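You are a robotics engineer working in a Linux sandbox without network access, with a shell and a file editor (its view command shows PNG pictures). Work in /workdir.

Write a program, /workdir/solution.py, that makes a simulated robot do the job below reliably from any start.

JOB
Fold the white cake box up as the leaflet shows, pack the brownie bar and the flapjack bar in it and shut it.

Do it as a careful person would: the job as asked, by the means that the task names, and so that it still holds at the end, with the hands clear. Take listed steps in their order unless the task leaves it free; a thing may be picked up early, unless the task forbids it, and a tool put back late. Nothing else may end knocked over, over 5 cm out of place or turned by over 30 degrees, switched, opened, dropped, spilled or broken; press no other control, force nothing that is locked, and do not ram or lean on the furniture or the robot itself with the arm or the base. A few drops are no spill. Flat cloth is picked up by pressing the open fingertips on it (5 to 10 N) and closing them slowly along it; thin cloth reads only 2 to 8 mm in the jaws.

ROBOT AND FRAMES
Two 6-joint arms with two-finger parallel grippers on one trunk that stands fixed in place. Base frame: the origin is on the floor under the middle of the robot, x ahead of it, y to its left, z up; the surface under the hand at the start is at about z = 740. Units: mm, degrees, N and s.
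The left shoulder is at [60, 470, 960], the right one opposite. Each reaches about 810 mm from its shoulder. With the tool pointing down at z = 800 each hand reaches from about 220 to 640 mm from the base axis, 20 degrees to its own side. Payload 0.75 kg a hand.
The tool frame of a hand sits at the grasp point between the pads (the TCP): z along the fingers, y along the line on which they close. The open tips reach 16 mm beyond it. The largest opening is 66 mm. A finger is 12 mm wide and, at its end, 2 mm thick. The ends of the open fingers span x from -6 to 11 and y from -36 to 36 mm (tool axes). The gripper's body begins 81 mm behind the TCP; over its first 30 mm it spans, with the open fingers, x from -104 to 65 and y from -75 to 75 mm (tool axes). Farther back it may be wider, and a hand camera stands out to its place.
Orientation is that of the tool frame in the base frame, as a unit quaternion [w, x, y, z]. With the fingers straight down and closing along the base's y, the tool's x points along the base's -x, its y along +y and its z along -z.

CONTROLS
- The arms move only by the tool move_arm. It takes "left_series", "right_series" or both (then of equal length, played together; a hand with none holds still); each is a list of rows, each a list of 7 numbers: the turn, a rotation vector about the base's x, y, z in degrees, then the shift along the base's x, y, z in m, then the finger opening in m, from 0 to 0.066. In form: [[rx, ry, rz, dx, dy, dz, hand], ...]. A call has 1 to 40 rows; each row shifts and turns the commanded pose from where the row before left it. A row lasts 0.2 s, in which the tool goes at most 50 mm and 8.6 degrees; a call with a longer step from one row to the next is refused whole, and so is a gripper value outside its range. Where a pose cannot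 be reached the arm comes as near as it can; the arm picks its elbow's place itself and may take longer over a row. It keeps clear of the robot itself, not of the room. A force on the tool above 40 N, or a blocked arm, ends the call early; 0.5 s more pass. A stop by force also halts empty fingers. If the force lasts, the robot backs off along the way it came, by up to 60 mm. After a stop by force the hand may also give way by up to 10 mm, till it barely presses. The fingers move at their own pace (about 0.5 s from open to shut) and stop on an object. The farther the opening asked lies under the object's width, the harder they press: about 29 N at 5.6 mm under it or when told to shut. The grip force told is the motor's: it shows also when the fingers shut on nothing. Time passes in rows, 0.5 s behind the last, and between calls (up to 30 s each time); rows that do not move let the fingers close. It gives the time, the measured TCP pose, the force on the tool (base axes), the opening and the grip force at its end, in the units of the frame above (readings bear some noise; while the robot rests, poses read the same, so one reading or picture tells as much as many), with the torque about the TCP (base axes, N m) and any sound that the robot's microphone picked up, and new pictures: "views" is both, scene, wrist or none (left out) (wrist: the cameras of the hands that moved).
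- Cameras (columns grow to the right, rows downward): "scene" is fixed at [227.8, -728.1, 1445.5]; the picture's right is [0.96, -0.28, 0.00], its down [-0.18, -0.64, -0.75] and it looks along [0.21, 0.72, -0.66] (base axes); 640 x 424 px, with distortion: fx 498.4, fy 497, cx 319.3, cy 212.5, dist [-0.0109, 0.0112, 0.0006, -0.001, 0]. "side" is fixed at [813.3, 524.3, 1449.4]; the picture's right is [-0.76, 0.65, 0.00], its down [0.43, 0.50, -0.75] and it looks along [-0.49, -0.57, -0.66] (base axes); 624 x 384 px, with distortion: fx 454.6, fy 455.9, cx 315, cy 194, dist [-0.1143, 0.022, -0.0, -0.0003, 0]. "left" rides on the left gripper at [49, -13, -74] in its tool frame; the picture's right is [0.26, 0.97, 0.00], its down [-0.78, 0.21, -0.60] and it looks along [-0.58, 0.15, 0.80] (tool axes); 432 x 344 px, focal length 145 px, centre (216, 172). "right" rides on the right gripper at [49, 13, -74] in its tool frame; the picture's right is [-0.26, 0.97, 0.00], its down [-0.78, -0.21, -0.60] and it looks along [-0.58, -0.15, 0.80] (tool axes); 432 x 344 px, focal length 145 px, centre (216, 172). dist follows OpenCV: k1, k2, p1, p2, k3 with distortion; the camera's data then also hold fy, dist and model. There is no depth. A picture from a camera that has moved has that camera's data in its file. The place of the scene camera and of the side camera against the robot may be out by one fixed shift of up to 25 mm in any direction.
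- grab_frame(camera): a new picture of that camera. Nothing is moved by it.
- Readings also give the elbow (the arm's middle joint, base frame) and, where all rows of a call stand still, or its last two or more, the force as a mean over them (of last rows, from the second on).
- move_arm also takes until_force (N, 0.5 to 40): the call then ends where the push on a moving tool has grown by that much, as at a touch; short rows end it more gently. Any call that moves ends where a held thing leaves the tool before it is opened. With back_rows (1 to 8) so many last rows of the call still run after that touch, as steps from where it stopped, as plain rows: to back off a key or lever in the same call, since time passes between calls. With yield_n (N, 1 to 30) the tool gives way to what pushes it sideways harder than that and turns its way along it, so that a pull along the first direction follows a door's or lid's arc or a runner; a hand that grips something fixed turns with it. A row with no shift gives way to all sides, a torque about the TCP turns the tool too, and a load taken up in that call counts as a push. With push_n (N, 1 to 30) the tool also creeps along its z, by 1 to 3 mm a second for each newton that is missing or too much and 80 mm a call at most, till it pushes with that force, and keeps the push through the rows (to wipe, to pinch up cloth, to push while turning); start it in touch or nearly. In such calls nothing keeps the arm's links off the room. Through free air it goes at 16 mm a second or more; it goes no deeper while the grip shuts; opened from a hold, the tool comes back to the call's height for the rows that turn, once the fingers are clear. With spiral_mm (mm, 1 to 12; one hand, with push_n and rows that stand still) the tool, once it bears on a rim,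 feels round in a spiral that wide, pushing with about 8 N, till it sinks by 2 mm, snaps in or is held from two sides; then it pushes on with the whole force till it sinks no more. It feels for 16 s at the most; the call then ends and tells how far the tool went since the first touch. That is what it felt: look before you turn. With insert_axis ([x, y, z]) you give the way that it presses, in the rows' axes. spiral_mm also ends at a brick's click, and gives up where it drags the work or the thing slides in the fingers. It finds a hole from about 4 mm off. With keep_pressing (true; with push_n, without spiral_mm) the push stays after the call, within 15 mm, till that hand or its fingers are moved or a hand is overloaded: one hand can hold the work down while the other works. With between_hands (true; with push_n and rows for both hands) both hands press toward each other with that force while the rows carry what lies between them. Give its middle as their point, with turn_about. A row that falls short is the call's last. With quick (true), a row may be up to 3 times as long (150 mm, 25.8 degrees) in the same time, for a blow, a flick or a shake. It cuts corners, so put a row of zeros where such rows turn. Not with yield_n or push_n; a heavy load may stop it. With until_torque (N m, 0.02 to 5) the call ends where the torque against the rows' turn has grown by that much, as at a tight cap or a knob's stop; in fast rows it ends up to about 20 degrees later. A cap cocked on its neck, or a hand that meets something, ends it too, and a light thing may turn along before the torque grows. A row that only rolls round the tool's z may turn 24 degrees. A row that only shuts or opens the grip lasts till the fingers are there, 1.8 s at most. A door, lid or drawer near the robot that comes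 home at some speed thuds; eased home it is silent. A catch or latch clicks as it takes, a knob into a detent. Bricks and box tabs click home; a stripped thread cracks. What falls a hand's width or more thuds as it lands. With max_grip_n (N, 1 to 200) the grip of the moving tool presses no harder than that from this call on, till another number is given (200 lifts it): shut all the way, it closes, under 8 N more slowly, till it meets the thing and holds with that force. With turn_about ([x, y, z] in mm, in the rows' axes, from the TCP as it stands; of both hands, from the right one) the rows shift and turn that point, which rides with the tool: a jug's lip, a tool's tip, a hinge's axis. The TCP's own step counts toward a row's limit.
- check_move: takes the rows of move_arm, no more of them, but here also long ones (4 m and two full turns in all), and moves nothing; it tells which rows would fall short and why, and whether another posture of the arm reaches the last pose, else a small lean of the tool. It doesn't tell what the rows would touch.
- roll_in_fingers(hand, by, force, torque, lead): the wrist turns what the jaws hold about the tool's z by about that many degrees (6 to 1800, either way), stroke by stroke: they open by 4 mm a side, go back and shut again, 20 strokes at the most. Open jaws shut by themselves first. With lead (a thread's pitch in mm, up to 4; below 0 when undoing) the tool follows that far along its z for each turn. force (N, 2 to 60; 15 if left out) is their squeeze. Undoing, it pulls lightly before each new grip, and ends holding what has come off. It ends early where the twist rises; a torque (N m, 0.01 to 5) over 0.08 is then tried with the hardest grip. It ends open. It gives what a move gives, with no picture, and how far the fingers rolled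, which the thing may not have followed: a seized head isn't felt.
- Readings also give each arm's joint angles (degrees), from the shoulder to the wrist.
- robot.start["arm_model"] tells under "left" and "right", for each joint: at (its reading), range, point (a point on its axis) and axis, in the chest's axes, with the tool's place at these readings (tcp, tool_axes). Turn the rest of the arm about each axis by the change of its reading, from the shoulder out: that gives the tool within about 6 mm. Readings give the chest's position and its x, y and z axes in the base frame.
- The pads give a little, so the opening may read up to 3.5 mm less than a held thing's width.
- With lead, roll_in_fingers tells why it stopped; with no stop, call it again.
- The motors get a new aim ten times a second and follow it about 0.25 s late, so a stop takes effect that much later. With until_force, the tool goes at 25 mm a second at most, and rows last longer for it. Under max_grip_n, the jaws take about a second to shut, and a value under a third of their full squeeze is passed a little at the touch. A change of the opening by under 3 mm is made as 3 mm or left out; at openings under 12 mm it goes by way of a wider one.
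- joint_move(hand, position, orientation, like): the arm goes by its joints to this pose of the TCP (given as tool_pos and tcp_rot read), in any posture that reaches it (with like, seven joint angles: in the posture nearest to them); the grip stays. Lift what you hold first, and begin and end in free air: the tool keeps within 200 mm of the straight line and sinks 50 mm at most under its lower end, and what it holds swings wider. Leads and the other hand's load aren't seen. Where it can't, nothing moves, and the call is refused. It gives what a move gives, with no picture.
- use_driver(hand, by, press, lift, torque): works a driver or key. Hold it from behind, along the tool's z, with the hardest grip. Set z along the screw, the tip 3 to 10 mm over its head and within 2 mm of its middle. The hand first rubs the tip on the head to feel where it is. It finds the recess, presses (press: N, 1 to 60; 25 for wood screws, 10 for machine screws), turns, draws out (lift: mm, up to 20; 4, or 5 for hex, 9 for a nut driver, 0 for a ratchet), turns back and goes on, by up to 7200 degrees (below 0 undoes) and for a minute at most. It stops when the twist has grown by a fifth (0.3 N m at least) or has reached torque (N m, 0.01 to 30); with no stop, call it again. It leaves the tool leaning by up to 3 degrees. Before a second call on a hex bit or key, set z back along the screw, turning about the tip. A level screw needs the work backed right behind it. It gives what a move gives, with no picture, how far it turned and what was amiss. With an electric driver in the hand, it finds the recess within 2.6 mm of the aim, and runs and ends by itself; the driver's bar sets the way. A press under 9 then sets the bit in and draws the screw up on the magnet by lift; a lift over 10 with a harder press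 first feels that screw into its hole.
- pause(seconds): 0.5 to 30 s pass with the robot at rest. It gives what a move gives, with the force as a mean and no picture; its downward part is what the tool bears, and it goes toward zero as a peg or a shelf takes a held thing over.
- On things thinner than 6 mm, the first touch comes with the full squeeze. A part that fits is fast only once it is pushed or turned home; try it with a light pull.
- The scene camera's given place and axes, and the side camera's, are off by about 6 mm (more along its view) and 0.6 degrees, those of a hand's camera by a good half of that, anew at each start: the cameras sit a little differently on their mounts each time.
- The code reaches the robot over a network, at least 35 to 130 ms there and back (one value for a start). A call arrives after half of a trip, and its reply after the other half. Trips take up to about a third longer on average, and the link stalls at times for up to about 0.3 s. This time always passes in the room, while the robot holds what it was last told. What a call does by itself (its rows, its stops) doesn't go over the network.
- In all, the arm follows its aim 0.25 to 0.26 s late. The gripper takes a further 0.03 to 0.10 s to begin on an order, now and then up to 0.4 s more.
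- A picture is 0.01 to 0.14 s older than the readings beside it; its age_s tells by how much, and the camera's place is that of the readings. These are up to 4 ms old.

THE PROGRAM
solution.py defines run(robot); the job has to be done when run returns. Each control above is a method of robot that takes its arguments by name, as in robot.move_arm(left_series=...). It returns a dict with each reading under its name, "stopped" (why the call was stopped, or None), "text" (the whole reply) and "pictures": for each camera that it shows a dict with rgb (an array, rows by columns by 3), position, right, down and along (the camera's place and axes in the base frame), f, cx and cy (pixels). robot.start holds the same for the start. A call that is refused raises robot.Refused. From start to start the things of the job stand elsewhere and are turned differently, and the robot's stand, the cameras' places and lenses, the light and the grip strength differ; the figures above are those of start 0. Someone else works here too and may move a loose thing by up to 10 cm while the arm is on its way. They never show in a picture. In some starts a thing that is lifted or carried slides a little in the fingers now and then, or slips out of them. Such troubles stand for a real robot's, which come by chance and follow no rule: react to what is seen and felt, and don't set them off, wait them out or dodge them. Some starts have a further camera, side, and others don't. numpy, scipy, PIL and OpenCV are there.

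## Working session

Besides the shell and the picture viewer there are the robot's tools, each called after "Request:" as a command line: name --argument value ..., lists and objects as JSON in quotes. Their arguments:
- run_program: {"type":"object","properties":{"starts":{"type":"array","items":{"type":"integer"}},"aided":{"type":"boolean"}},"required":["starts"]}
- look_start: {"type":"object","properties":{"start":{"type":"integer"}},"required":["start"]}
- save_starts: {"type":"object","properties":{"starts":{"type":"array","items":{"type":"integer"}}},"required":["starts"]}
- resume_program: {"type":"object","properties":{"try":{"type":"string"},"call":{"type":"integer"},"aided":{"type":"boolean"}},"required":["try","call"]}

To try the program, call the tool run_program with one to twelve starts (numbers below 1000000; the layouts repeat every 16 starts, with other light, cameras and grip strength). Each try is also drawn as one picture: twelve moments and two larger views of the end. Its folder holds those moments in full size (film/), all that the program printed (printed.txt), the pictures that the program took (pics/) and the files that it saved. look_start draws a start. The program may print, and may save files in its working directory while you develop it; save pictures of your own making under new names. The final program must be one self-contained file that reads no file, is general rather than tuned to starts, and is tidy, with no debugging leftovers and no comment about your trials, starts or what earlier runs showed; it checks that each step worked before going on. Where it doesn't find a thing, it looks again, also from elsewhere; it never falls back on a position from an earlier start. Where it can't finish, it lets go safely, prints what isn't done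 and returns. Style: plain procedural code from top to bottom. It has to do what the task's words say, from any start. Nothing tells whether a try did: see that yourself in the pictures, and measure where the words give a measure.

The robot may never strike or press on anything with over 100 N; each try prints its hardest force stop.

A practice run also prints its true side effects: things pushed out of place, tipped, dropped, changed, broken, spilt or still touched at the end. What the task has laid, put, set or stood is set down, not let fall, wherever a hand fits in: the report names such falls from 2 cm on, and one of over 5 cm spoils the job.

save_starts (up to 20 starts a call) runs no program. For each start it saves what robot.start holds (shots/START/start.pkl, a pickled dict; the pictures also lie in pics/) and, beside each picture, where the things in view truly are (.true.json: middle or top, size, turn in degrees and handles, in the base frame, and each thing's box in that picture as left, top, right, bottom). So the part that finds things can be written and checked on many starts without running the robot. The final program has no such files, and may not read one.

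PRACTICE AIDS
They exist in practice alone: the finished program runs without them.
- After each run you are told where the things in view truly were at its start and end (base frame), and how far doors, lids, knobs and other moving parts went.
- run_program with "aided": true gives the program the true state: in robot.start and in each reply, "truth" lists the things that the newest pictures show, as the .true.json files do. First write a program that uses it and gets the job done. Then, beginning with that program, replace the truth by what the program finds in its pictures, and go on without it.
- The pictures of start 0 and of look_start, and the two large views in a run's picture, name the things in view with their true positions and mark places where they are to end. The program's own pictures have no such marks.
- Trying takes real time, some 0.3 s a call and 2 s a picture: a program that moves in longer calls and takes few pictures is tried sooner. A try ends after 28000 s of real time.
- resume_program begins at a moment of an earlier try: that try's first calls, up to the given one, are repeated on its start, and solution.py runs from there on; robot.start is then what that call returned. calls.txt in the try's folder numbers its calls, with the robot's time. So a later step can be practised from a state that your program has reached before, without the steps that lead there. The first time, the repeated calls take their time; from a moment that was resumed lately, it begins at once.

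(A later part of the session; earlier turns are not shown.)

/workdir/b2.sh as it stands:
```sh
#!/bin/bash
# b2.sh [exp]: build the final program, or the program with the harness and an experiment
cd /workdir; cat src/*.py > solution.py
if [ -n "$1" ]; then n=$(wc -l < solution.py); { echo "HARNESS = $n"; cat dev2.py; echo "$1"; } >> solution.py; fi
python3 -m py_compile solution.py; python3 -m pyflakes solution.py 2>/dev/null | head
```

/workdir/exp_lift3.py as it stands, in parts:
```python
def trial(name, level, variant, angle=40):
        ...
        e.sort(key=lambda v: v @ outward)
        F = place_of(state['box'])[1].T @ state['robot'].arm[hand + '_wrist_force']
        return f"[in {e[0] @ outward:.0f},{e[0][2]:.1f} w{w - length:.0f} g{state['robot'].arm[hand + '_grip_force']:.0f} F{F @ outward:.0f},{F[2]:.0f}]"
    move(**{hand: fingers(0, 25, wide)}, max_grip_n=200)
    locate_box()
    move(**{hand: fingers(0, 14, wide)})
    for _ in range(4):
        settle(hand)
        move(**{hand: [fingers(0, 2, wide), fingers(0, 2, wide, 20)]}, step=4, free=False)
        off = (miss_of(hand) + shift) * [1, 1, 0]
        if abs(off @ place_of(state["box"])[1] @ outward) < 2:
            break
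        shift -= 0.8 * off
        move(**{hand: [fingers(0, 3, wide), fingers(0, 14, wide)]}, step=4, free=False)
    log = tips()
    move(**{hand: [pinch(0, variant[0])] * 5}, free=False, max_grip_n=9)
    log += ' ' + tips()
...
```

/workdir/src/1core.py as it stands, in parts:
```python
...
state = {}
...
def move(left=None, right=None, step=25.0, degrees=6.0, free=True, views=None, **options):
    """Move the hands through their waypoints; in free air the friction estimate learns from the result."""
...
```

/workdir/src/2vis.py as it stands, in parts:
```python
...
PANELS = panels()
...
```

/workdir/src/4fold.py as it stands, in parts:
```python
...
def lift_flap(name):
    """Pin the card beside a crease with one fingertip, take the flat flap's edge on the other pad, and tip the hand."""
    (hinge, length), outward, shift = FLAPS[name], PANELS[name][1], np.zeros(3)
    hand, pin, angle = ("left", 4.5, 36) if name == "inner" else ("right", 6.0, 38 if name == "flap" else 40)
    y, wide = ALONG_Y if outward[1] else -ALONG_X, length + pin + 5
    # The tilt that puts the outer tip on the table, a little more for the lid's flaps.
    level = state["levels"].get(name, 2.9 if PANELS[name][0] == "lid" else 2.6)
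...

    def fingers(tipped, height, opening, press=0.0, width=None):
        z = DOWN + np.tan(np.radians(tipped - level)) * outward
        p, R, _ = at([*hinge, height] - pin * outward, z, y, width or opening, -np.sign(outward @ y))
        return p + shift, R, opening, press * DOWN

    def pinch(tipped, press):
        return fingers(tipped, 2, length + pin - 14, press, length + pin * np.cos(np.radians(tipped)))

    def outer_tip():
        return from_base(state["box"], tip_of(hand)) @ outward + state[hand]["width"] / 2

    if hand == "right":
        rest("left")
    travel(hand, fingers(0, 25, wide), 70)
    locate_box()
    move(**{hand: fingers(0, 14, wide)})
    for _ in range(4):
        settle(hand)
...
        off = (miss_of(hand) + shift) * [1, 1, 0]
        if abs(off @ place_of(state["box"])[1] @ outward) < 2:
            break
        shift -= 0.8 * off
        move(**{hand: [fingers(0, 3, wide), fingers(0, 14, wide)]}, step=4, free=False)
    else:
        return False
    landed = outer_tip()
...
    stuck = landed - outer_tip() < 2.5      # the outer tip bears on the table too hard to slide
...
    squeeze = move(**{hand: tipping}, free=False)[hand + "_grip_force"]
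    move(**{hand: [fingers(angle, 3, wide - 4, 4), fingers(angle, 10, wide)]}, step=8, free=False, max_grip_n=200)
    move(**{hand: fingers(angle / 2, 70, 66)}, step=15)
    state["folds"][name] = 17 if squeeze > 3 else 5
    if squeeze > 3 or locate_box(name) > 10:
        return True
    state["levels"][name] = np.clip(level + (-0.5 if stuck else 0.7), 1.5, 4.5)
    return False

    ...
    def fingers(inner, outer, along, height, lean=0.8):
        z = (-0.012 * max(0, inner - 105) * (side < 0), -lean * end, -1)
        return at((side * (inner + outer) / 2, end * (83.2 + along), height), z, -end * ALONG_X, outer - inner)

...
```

```bash
cd /workdir; python3 - <<'EOF'
p='src/4fold.py'; s=open(p).read()
s=s.replace('''    level = state["levels"].get(name, 2.9 if PANELS[name][0] == "lid" else 2.6)
''','''    level = state["levels"].get(name, 2.9 if PANELS[name][0] == "lid" else 2.6)
    firm = 23 + 8 * outward[0]      # the joints' friction adds to the press at a near flap and takes from it at a far one
    light = min(20, firm)
''')
s=s.replace('fingers(0, 2, wide, 20)]','fingers(0, 2, wide, light)]')
s=s.replace('''    landed, firm = outer_tip(), 32 if outward[0] > 0 else 22
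    move(**{hand: [pinch(0, firm)] * 5}, free=False, max_grip_n=9)
''','''    landed = outer_tip()
    move(**{hand: [pinch(0, firm)] * 5}, free=False, max_grip_n=6 if outward[0] < 0 else 9)
''')
s=s.replace('''    tipping = [pinch(a, 20) for a in (*np.linspace(0.3, 3, 9), 4, 5.5)] + [pinch(a, firm) for a in np.linspace(7, angle, 10)]
''','''    tipping = [pinch(a, light) for a in (*np.linspace(0.3, 3, 9), 4, 5.5)]
    tipping += [pinch(a, firm) for a in np.linspace(7, angle, 10)]
''')
open(p,'w').write(s)
EOF
sed -n '/^def lift_flap/,/^def pad_by/p' src/4fold.py | tail -42; ./b2.sh "def run(robot): wrap('lift_flap', lambda r, n: say('LIFT', BYNAME[n], r, state['levels'])); go(robot, ('097_start116', 18), last=21)"
```

```text
    def fingers(tipped, height, opening, press=0.0, width=None):
        z = DOWN + np.tan(np.radians(tipped - level)) * outward
        p, R, _ = at([*hinge, height] - pin * outward, z, y, width or opening, -np.sign(outward @ y))
        return p + shift, R, opening, press * DOWN

    def pinch(tipped, press):
        return fingers(tipped, 2, length + pin - 14, press, length + pin * np.cos(np.radians(tipped)))

    def outer_tip():
        return from_base(state["box"], tip_of(hand)) @ outward + state[hand]["width"] / 2

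    if hand == "right":
        rest("left")
    travel(hand, fingers(0, 25, wide), 70)
    locate_box()
    move(**{hand: fingers(0, 14, wide)})
    for _ in range(4):
        settle(hand)
        move(**{hand: [fingers(0, 2, wide), fingers(0, 2, wide, light)]}, step=4, free=False)
        off = (miss_of(hand) + shift) * [1, 1, 0]
        if abs(off @ place_of(state["box"])[1] @ outward) < 2:
            break
        shift -= 0.8 * off
        move(**{hand: [fingers(0, 3, wide), fingers(0, 14, wide)]}, step=4, free=False)
    else:
        return False
    landed = outer_tip()
    move(**{hand: [pinch(0, firm)] * 5}, free=False, max_grip_n=6 if outward[0] < 0 else 9)
    stuck = landed - outer_tip() < 2.5      # the outer tip bears on the table too hard to slide
    tipping = [pinch(a, light) for a in (*np.linspace(0.3, 3, 9), 4, 5.5)]
    tipping += [pinch(a, firm) for a in np.linspace(7, angle, 10)]
    squeeze = move(**{hand: tipping}, free=False)[hand + "_grip_force"]
    move(**{hand: [fingers(angle, 3, wide - 4, 4), fingers(angle, 10, wide)]}, step=8, free=False, max_grip_n=200)
    move(**{hand: fingers(angle / 2, 70, 66)}, step=15)
    state["folds"][name] = 17 if squeeze > 3 else 5
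    if squeeze > 3 or locate_box(name) > 10:
        return True
    state["levels"][name] = np.clip(level + (-0.5 if stuck else 0.7), 1.5, 4.5)
    return False


def pad_by(hinge, outward, y, opening=66, tilt=5.0):
```

Request:
resume_program --try "097_start116" --call 353 --aided true

```text
start 116: the program ran to its end; ended at 892 s after 134 calls; force stops 0; side effects: none; picture: runs/101_start116/film.png
truly, at the start (base frame, mm): white cake box middle [449.0, -41.0, 741.0], turned 150.0 degrees; brownie bar middle [270.0, 239.0, 749.0], turned -120.0 degrees; white cake box inside top [448.0, -42.0, 743.0], turned 150.0 degrees; flapjack bar middle [476.0, 199.0, 749.0], turned 111.0 degrees; white cake box right back ear middle [300.0, -84.0, 741.0], turned to 0.0 degrees (shut 90.0, open 0.0); white cake box back wall middle [393.0, -139.0, 741.0], turned to -0.0 degrees (shut 90.0, open 0.0); white cake box right side middle [356.0, 13.0, 741.0], turned to -0.0 degrees (shut 90.0, open 0.0); white cake box right lid wing middle [253.0, -187.0, 741.0], turned to 0.0 degrees (shut 90.0, open 0.0); white cake box lid middle [339.0, -233.0, 741.0], turned to 0.0 degrees (shut 90.0, open 0.0); white cake box left back ear middle [487.0, -192.0, 741.0], turned to 0.0 degrees (shut 90.0, open 0.0); white cake box right front ear middle [412.0, 111.0, 741.0], turned to -0.0 degrees (shut 90.0, open 0.0); white cake box left side middle [543.0, -95.0, 741.0], turned to -0.0 degrees (shut 90.0, open 0.0); white cake box left lid wing middle [422.0, -284.0, 741.0], turned to 0.0 degrees (shut 90.0, open 0.0); white cake box front wall middle [506.0, 58.0, 741.0], turned to -0.0 degrees (shut 90.0, open 0.0); white cake box lid flap middle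 [288.0, -322.0, 741.0], turned to 0.0 degrees (shut 90.0, open 0.0); white cake box inner wall middle [535.0, 109.0, 741.0], turned to -0.0 degrees (shut 90.0, open 0.0)
truly, at the end (base frame, mm): white cake box middle [401.0, 103.0, 742.0], turned 180.0 degrees; brownie bar middle [448.0, 342.0, 749.0], turned -54.0 degrees; white cake box inside top [401.0, 101.0, 743.0], turned 180.0 degrees; flapjack bar middle [553.0, 354.0, 749.0], turned 120.0 degrees; white cake box lid flap middle [398.0, -220.0, 748.0], turned to 17.0 degrees (shut 90.0, open 0.0); white cake box lid middle [399.0, -118.0, 741.0], turned to 0.0 degrees (shut 90.0, open 0.0); white cake box left lid wing middle [496.0, -122.0, 748.0], turned to 18.5 degrees (shut 90.0, open 0.0); white cake box right lid wing middle [303.0, -121.0, 748.0], turned to 19.4 degrees (shut 90.0, open 0.0); white cake box wall top middle [401.0, 187.0, 794.0], turned to 91.5 degrees (shut 90.0, open 0.0); white cake box back wall middle [400.0, -10.0, 742.0], turned to -0.0 degrees (shut 90.0, open 0.0); white cake box front wall middle [402.0, 190.0, 768.0], turned to 89.5 degrees (shut 90.0, open 0.0); white cake box inner wall middle [401.0, 183.0, 768.0], turned to 87.7 degrees (shut 90.0, open 0.0); white cake box right back ear middle [348.0, 19.0, 768.0], turned to 86.7 degrees (shut 90.0, open 0.0); white cake box left back ear middle [453.0, 22.0, 768.0], turned to 93.9 degrees (shut 90.0, open 0.0); white cake box right side middle [319.0, 104.0, 768.0], turned to 90.1 degrees (shut 90.0, open 0.0); white cake box left side middle [483.0, 103.0, 768.0], turned to 89.7 degrees (shut 90.0, open 0.0)
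truly, parts that move: white cake box right back ear turns from 90 (shut) to 0 (open) degrees: 0 at the start, 0 to 86.7 on the way, 86.7 at the end; white cake box back wall turns from 90 (shut) to 0 (open) degrees: -0 at the start, -0.3 to -0 on the way, -0 at the end; white cake box right side turns from 90 (shut) to 0 (open) degrees: -0 at the start, -0 to 90.1 on the way, 90.1 at the end; white cake box right lid wing turns from 90 (shut) to 0 (open) degrees: 0 at the start, 0 to 46.2 on the way, 19.4 at the end; white cake box lid turns from 90 (shut) to 0 (open) degrees: 0 at the start, 0 to 0.2 on the way, 0 at the end; white cake box left back ear turns from 90 (shut) to 0 (open) degrees: 0 at the start, 0 to 93.9 on the way, 93.9 at the end; white cake box right front ear turns from 90 (shut) to 0 (open) degrees: -0 at the start, -0 to -0 on the way, -0 at the end; white cake box left side turns from 90 (shut) to 0 (open) degrees: -0 at the start, -0 to 89.7 on the way, 89.7 at the end
```

```bash
cd /workdir; grep -E 'LIFT|STOP|STEP|RW [-0-9]' runs/101_*/out.txt | cut -c1-130
```

```text
  #367 located [391.1 100.    0.2] dbox [ 4.9 -3.  -0.2] bare 0.004 RW 0/0 | 
LIFT RW False {('wing', -1): np.float64(3.5999999999999996)}
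  RETRY lift_flap RW 1
  #381 located [392.6 102.5   0.6] dbox [ 4.4 -3.5 -0.6] bare 0.007 RW 0/0 | 
LIFT RW False {('wing', -1): np.float64(3.0999999999999996)}
  RETRY lift_flap RW 2
  #398 located [392.9 103.6   0.4] dbox [ 4.1 -2.6 -0.4] bare 0.003 RW 0/0 | 
LIFT RW False {('wing', -1): np.float64(3.8)}
  RETRY lift_flap RW 3
  #412 located [394.5 106.    0.6] dbox [ 5.5 -3.  -0.6] bare 0.006 RW 1/0 | 
LIFT RW False {('wing', -1): np.float64(3.3)}
  RETRY lift_flap RW 4
  #428 located [395.1 108.1   0.6] dbox [ 4.9 -3.1 -0.6] bare 0.004 RW 3/4 | RW=4
LIFT RW False {('wing', -1): np.float64(2.8)}
  RETRY lift_flap RW 5
LIFT RW True {('wing', -1): np.float64(2.8)}
STEP 19 lift_flap RW ok call 440 t=826 cpu=3 peak 32 r lift_flap:1053 | RW=19
LIFT LW False {('wing', -1): np.float64(2.8), ('wing', 1): np.float64(3.5999999999999996)}
LIFT LW True {('wing', -1): np.float64(2.8), ('wing', 1): np.float64(3.5999999999999996)}
STEP 20 lift_flap LW ok call 474 t=871 cpu=1 peak 29 r lift_flap:1053 | LW=18
LIFT LF True {('wing', -1): np.float64(2.8), ('wing', 1): np.float64(3.5999999999999996)}
STEP 21 lift_flap LF ok call 487 t=892 cpu=0 peak 30 r lift_flap:1044 | LF=17
```

```bash
cd /workdir; ls; wc -l src/*; cat b2.sh; cat s2.sh; cat src/1core.py
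```

```text
CAL.pkl
__pycache__
b.sh
b2.sh
ba.py
cal.py
calfix.py
core.py
d.sh
d1.py
d2.py
d2o.py
d3.py
d4.py
d5.py
d6.py
d7.py
dev.py
dev2.py
dr.py
dry.py
exp
exp_lift.py
exp_lift2.py
exp_lift3.py
exp_lift4.py
exp_lift5.py
fit0.py
fits.pkl
geo.py
half.npy
job1.py
job2.py
job2_old.py
job3.py
job3_old.py
job3_pre.py
job4.py
job5.py
kin.py
lay.py
lay2.py
leaf.py
lg.py
lg2.py
lib0.py
mk.sh
mont.py
off.py
out.sh
pickposes.py
pics
plot.py
poses.pkl
rect.py
runs
s2.sh
shots
solution.py
src
src_068
src_076
src_087
st.py
start0
sum.sh
t1.py
t10.py
t11.py
t12.py
t13.py
t14.py
t15.py
t16.py
t17.py
t18.py
t19.py
t2.py
t20.py
t21.py
t22.py
t23.py
t24.py
t25.py
t26.py
t27.py
t28.py
t29.py
t3.py
t5.py
t6.py
t7.py
t8.py
t9.py
tips.py
tipsdev.py
top.py
trk.py
trk2.py
trk3.py
trk4.py
v
vis.py
vis_old.py
  325 src/1core.py
  363 src/2vis.py
  303 src/3bars.py
  461 src/4fold.py
   63 src/5run.py
 1515 total
#!/bin/bash
# b2.sh [exp]: build the final program, or the program with the harness and an experiment
cd /workdir; cat src/*.py > solution.py
if [ -n "$1" ]; then n=$(wc -l < solution.py); { echo "HARNESS = $n"; cat dev2.py; echo "$1"; } >> solution.py; fi
python3 -m py_compile solution.py; python3 -m pyflakes solution.py 2>/dev/null | head
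#!/bin/bash
# compact summary of a run call: s2.sh [NNN]
n=${1:-$(ls -d /workdir/runs/* | tail -1 | xargs basename | cut -c1-3)}
for d in /workdir/runs/${n}_*; do echo "== $(basename $d) $(grep STEP $d/out.txt | tail -1 | cut -d' ' -f2-8)"
grep -E 'STOP|RETRY|FAILED|PRINT|SEARCH|TEXT|END|HEARD' $d/out.txt | grep -v 'HEARD.*click' | grep -v 'PRINT.*stopped in' | sed -E 's/stopped in //; s/the force on the tool passed its limit//; s/\(the read[^[]*//; s/^ +//' | cut -c1-150; grep -A8 Traceback $d/printed.txt | tail -4; done
"""Fold the white cake box, pack the brownie bar and the flapjack bar in it, and shut it."""

import itertools

import numpy as np
import cv2
from scipy.ndimage import map_coordinates
from scipy.spatial.transform import Rotation

# ---------------------------------------------------------------- geometry

HANDS = ("left", "right")
TABLE = 740.0
TIP = np.array([3.5, 0.0, 16.0])            # middle of the shut fingers' edge, tool frame
JOINTS = [0, 1, 3, 4, 5, 6]                 # the readings list a fixed joint too
STIFFNESS = np.array([200.0, 260, 230, 70, 150, 70])    # N m per radian at each joint
state = {}


class Failed(Exception):
    """A step could not be carried through."""


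class Slipped(Failed):
    """A move ended because something left the fingers."""


def unit(v):
    v = np.asarray(v, float)
    return v / np.linalg.norm(v)


def turn(rotvec):
    return cv2.Rodrigues(np.asarray(rotvec, float))[0]


def rotvec(R):
    return Rotation.from_matrix(R).as_rotvec()


def frame(z, y):
    """Tool axes with the fingers along z, closing as nearly along y as can be."""
    z = unit(z)
    y = unit(y - z * np.dot(y, z))
    return np.column_stack([np.cross(y, z), y, z])


def read_pose(reply, hand):
    w, x, y, z = reply[hand + "_tcp_rot"]
    return np.array(reply[hand + "_tool_pos"], float), Rotation.from_quat([x, y, z, w]).as_matrix()


# ---------------------------------------------------------------- arm model

def forward(arm, q):
    """TCP, tool axes, joint points and joint axes at the joint angles q."""
    R, t, points, axes = np.eye(3), np.zeros(3), np.empty((6, 3)), np.empty((6, 3))
    for i in range(6):
        points[i], axes[i] = R @ arm["point"][i] + t, R @ arm["axis"][i]
        R = R @ turn(arm["axis"][i] * (q[i] - arm["at"][i]))
        t = points[i] - R @ arm["point"][i]
    return R @ arm["tcp"] + t, R @ arm["axes"], points, axes


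def inverse(arm, p, R, q):
    """Joint angles near q for a pose, and the distance that is left."""
    q, (low, high) = q.copy(), arm["range"].T
    for _ in range(40):
        p0, R0, points, axes = forward(arm, q)
        error = np.concatenate([p - p0, 200 * cv2.Rodrigues(R @ R0.T)[0].ravel()])
        if np.abs(error).max() < 0.01:
            break
        J = np.vstack([np.cross(axes, p0 - points).T, 200 * axes.T])
        while True:     # joints at the end of their range are left out, one by one
            step = np.linalg.solve(J.T @ J + np.eye(6), J.T @ error)
            blocked = np.abs(step) * np.where(step < 0, q <= low, q >= high)
            if blocked.max() < 1e-9:
                break
            J[:, blocked.argmax()] = 0
        q = np.clip(q + step * min(1, 0.4 / (np.abs(step).max() + 1e-12)), low, high)
    return q, np.linalg.norm(error)


def gravity(arm, q):
    """Rough torque of the arm's own weight at each joint, N m."""
    p, R, points, axes = forward(arm, q)
    masses = ((1, 0.8, 0.3 * points[1] + 0.7 * points[2]), (2, 0.32, (points[2] + points[3]) / 2),
              (3, 0.41, 0.3 * points[3] + 0.7 * points[4]), (4, 0.12, (points[4] + points[5]) / 2),
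              (5, 0.6, p + R @ [-20, 0, -105]))
    torque = np.zeros(6)
    for last, mass, at in masses:
        lever = at - points[:last + 1]
        torque[:last + 1] += 0.00981 * mass * (axes[:last + 1, 1] * lever[:, 0] - axes[:last + 1, 0] * lever[:, 1])
    return torque


def true_pose(arm, q, cal=None):
    """Where the TCP really is at the joint readings q.  cal: joint zeros, tilt and shift of the foot, camera mount."""
    cal = arm["cal"] if cal is None else cal
    p, R = forward(arm, q + np.radians(cal[:6]))[:2]
    tilt, foot = turn(np.radians(cal[6:9])), arm["point"][1]
    return foot + tilt @ (p - foot) + cal[9:12], tilt @ R


def joints_for(arm, p, R, q):
    """Joint readings at which the TCP really has this pose."""
    cal = arm["cal"]
    tilt, foot, zero = turn(np.radians(cal[6:9])), arm["point"][1], np.radians(cal[:6])
    q, left = inverse(arm, foot + tilt.T @ (p - foot - cal[9:12]), tilt.T @ R, q + zero)
    return q - zero, left


def take_readings(reply):
    state["clicks"] += str(reply.get("heard")).count("click")
    for hand in HANDS:
        arm = state[hand]
        if hand + "_tool_pos" in reply:
            q = np.radians(np.array(reply[hand + "_joint angles"])[JOINTS])
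            p, R = read_pose(reply, hand)
            for _ in range(2):
                p0, R0, points, axes = forward(arm, q)
                J = np.vstack([np.cross(axes, p0 - points).T, 80 * axes.T])
                q = q + np.linalg.solve(J.T @ J + 1500 * np.eye(6), J.T @ np.r_[p - p0, 80 * rotvec(R @ R0.T)])
            arm["q"], arm["width"] = q, reply[hand + "_width"]
    return reply


def set_up(robot):
    state.clear()
    state.update(robot=robot, part=None, folds={}, levels={}, rolled=False, clicks=0, attempt=0, firmness=1.0)
    start = robot.start
    chest = np.array([0, 0, round(start["chest position"][2])])
    for hand in HANDS:
        model = start["arm_model"][hand]
        state[hand] = {
            "at": np.radians(np.array(model["at"])[JOINTS]),
            "range": np.radians(np.array(model["range"])[JOINTS]),
            "point": np.array(model["point"])[JOINTS] + chest,
            "axis": np.array([unit(a) for a in np.array(model["axis"])[JOINTS]]),
            "tcp": np.array(model["tcp"]) + chest,
            "axes": Rotation.from_matrix(np.array(model["tool_axes"]).T).as_matrix(),
            "cal": np.zeros(18),
            "lead": np.zeros((2, 6)),
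            "push": np.zeros(3),
            "astray": False,
            "opening": float(start[hand + "_width"])}
        state[hand]["range"][2, 0] = 0.35       # the elbow is never quite stretched
    take_readings(start)
    for hand in HANDS:
        arm = state[hand]
        arm["aim"] = arm["q"] + dead_band(arm, arm["q"]).mean(0)
        arm["goal"] = true_pose(arm, arm["q"])


# ---------------------------------------------------------------- motion

def dead_band(arm, q):
    """How far the command has to lead each joint to move it down (row 0) and up (row 1)."""
    torque = gravity(arm, q)
    sag = -torque * [0, 0.21, 0.12, 0.5, 0.1, 0]
    friction = np.array([0.18, 0.45 + 0.1 * abs(torque[1]), 0.55, 0.2, 0.27, 0.25])
    return np.radians([sag - friction, sag + friction]) + arm["lead"]


def interpolate(hand, way, step, degrees):
    """Short steps from the hand's last goal through waypoints (position, axes, opening[, force of the fingertips])."""
    arm = state[hand]
    (p0, R0), w0, f0, poses = arm["goal"], arm["opening"], arm["push"], []
    for p, R, w, *force in way:
        p, R, w = p0 if p is None else np.asarray(p, float), R0 if R is None else R, w0 if w is None else w
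        f = np.asarray(force[0], float) if force else np.zeros(3)
        rv = rotvec(R @ R0.T)
        a, b = p0 + R0 @ TIP, p + R @ TIP
        n = int(max(np.linalg.norm(b - a) / step, np.degrees(np.linalg.norm(rv)) / degrees, np.linalg.norm(f - f0) / 8)) + 1
        for t in np.arange(1, n + 1) / n:
            Rt = turn(rv * t) @ R0
            poses.append((a + t * (b - a) - Rt @ TIP, Rt, w, f0 + t * (f - f0)))
        p0, R0, w0, f0 = p, R, w, f
    return poses


def force_lead(arm, q, force):
    """How far the command has to lead each joint for the fingertips to push with this force."""
    p, R, points, axes = forward(arm, q)
    return np.cross(axes, p + R @ TIP - points) @ force * state["firmness"] / 1000 / STIFFNESS


def rows_for(hand, poses):
    """move_arm rows that lead the joints through the poses, with their friction fed forward."""
    arm = state[hand]
    q, at, aim, rows = arm["q"], arm["q"].copy(), arm["aim"].copy(), []
    p0, R0 = forward(arm, aim)[:2]
    way, push = np.zeros(6), arm["push"]
    for p, R, w, force in poses:
        q, left = joints_for(arm, p, R, q)
        if left > 3 + 0.4 * max(0, (p + R @ TIP)[2] - TABLE - 20):
            raise Failed("the %s hand can't reach %s" % (hand, np.round(p)))
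        band = dead_band(arm, q) + force_lead(arm, q, force)
        moved = np.abs(q - at) > np.radians([0.04, 0.05, 0.08, 0.15, 0.1, 0.2])
        urged = np.where(moved, q - at, force_lead(arm, q, force - push))
        driven = np.abs(urged) > 0.0006
        way = np.where(driven, np.sign(urged), way)
        at, push = np.where(moved, q, at), force
        aim = np.where(driven, q + np.where(way > 0, band[1], band[0]), np.clip(aim, at + band[0], at + band[1]))
        p1, R1 = forward(arm, aim)[:2]
        rv = np.degrees(rotvec(R1 @ R0.T))
        n = int(max(np.linalg.norm(p1 - p0) / 48, np.linalg.norm(rv) / 8.4)) + 1
        rows += [[*(rv / n).tolist(), *((p1 - p0) / n / 1000).tolist(), min(66.0, max(0.0, float(w))) / 1000]] * n
        p0, R0 = p1, R1
    return rows, {"aim": aim, "wanted": q, "way": way, "goal": poses[-1][:2], "opening": poses[-1][2],
                  "push": poses[-1][3]}


def send(series, **options):
    """Play rows.  A stop leaves both arms' commands where the arms are; what follows it presses less firmly."""
    reply = take_readings(state["robot"].move_arm(**{hand + "_series": rows for hand, rows in series.items()}, **options))
    if reply["stopped"] or "out of reach" in reply["text"]:
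        for arm in (state[hand] for hand in HANDS):
            arm.update(aim=arm["q"].copy(), goal=true_pose(arm, arm["q"]), push=np.zeros(3), astray=True,
                       lead=arm["lead"] - arm["lead"].mean(0))
        state["firmness"] = max(0.5, state["firmness"] - 0.15)
        why = reply["stopped"] or "a row was out of reach"
        raise (Slipped if "left the tool" in why else Failed)(why)
    return reply


def move(left=None, right=None, step=25.0, degrees=6.0, free=True, views=None, **options):
    """Move the hands through their waypoints; in free air the friction estimate learns from the result."""
    series, plans = {}, {}
    for hand, way in (("left", left), ("right", right)):
        if way is not None:
            way = [way] if isinstance(way, tuple) else way
            series[hand], plans[hand] = rows_for(hand, interpolate(hand, way, step, degrees))
    count = max(len(rows) for rows in series.values()) + 1
    for rows in series.values():
        rows += [[0.0] * 6 + [rows[-1][6]]] * (count - len(rows))
    for first in range(0, count, 40):
        if views and first + 40 >= count:
            options["views"] = views
        reply = send({hand: rows[first:first + 40] for hand, rows in series.items()}, **options)
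    for hand, plan in plans.items():
        arm = state[hand]
        arm.update(plan)
        if free and arm["astray"]:
            arm["aim"], arm["astray"] = arm["aim"] + arm["q"] - plan["wanted"], False
        elif free:
            miss = np.clip(plan["wanted"] - arm["q"], -0.03, 0.03)
            arm["lead"] += miss * np.where(plan["way"] == [[-1], [1]], 0.8, 0.4) * (plan["way"] != 0)
    return reply


def bear(hand, force):
    """Let the fingertips, where they now touch, push with this force; returns the force read, friction included."""
    arm = state[hand]
    lead = force_lead(arm, arm["q"], force)
    band = dead_band(arm, arm["q"])
    aim = arm["q"] + lead + band.mean(0) + np.clip(lead / 0.003, -1, 1) * (band[1] - band[0]) / 2
    (p0, R0), (p1, R1) = forward(arm, arm["aim"])[:2], forward(arm, aim)[:2]
    row = [*(np.degrees(rotvec(R1 @ R0.T)) / 4).tolist(), *((p1 - p0) / 4000).tolist(), float(arm["opening"]) / 1000]
    reply = send({hand: [row] * 4})
    arm["aim"], arm["goal"], arm["push"] = aim, true_pose(arm, arm["q"]), np.asarray(force, float)
    return np.linalg.norm(reply[hand + "_wrist_force"])


def grip(hand, opening, force=200):
    """Set the opening and the limit of the squeeze; returns the width reached."""
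    state[hand]["opening"] = opening
    return send({hand: [[0.0] * 6 + [opening / 1000]] * 2}, max_grip_n=force)[hand + "_width"]


def dwell(seconds=7.0):
    """Wait; a crease that is kept bent meanwhile sets."""
    take_readings(state["robot"].pause(seconds=seconds))


def tip_of(hand):
    p, R = true_pose(state[hand], state[hand]["q"])
    return p + R @ TIP


def miss_of(hand):
    p, R = state[hand]["goal"]
    return tip_of(hand) - (p + R @ TIP)


def settle(*hands, within=1.2, tries=4):
    """Repeat the last goal till the fingertips are on it."""
    for _ in range(tries):
        off = [hand for hand in hands if np.linalg.norm(miss_of(hand)) > within]
        if not off:
            break
        move(**{hand: (None, None, None) for hand in off})


def posture(hand, pose):
    """Joint angles for a pose with the wrist bent the usual way, or None if it is out of reach."""
    arm = state[hand]
    for roll in (0.0, 2.0, -2.0):
        q, left = joints_for(arm, *pose[:2], np.array([0.9, 0.4, 1.3, 0.0, 1.0, roll]))
        if left < 0.5 and q[4] > 0.15 and abs(q[3]) < 2.4 and abs(q[5]) < 2.95:
            return q
    return None


def swing(hand, pose, start=None):
    """Waypoints that take the arm to a pose by its joints."""
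    arm = state[hand]
    q0 = joints_for(arm, *(start or arm["goal"])[:2], arm["q"])[0]
    q1 = posture(hand, pose)
    if q1 is None:
        raise Failed("the %s hand can't reach %s" % (hand, np.round(pose[0])))
    count = int(np.abs(q1 - q0).max() / 0.1) + 1
    return [(*true_pose(arm, q0 + (q1 - q0) * (i + 1) / count), pose[2]) for i in range(count)]


def raised(pose, height):
    """The pose with its fingertips at least this high over the table."""
    p, R = pose[:2]
    return p + [0, 0, max(0.0, TABLE + height - (p + R @ TIP)[2])], R, pose[2] if len(pose) > 2 else None


def travel(hand, pose, height=110.0, **options):
    """Go up to a safe height, across, and down to the pose."""
    up = raised(state[hand]["goal"], height)
    return move(**{hand: [up] + swing(hand, raised(pose, height), up) + [pose]}, step=35, degrees=8, **options)
```

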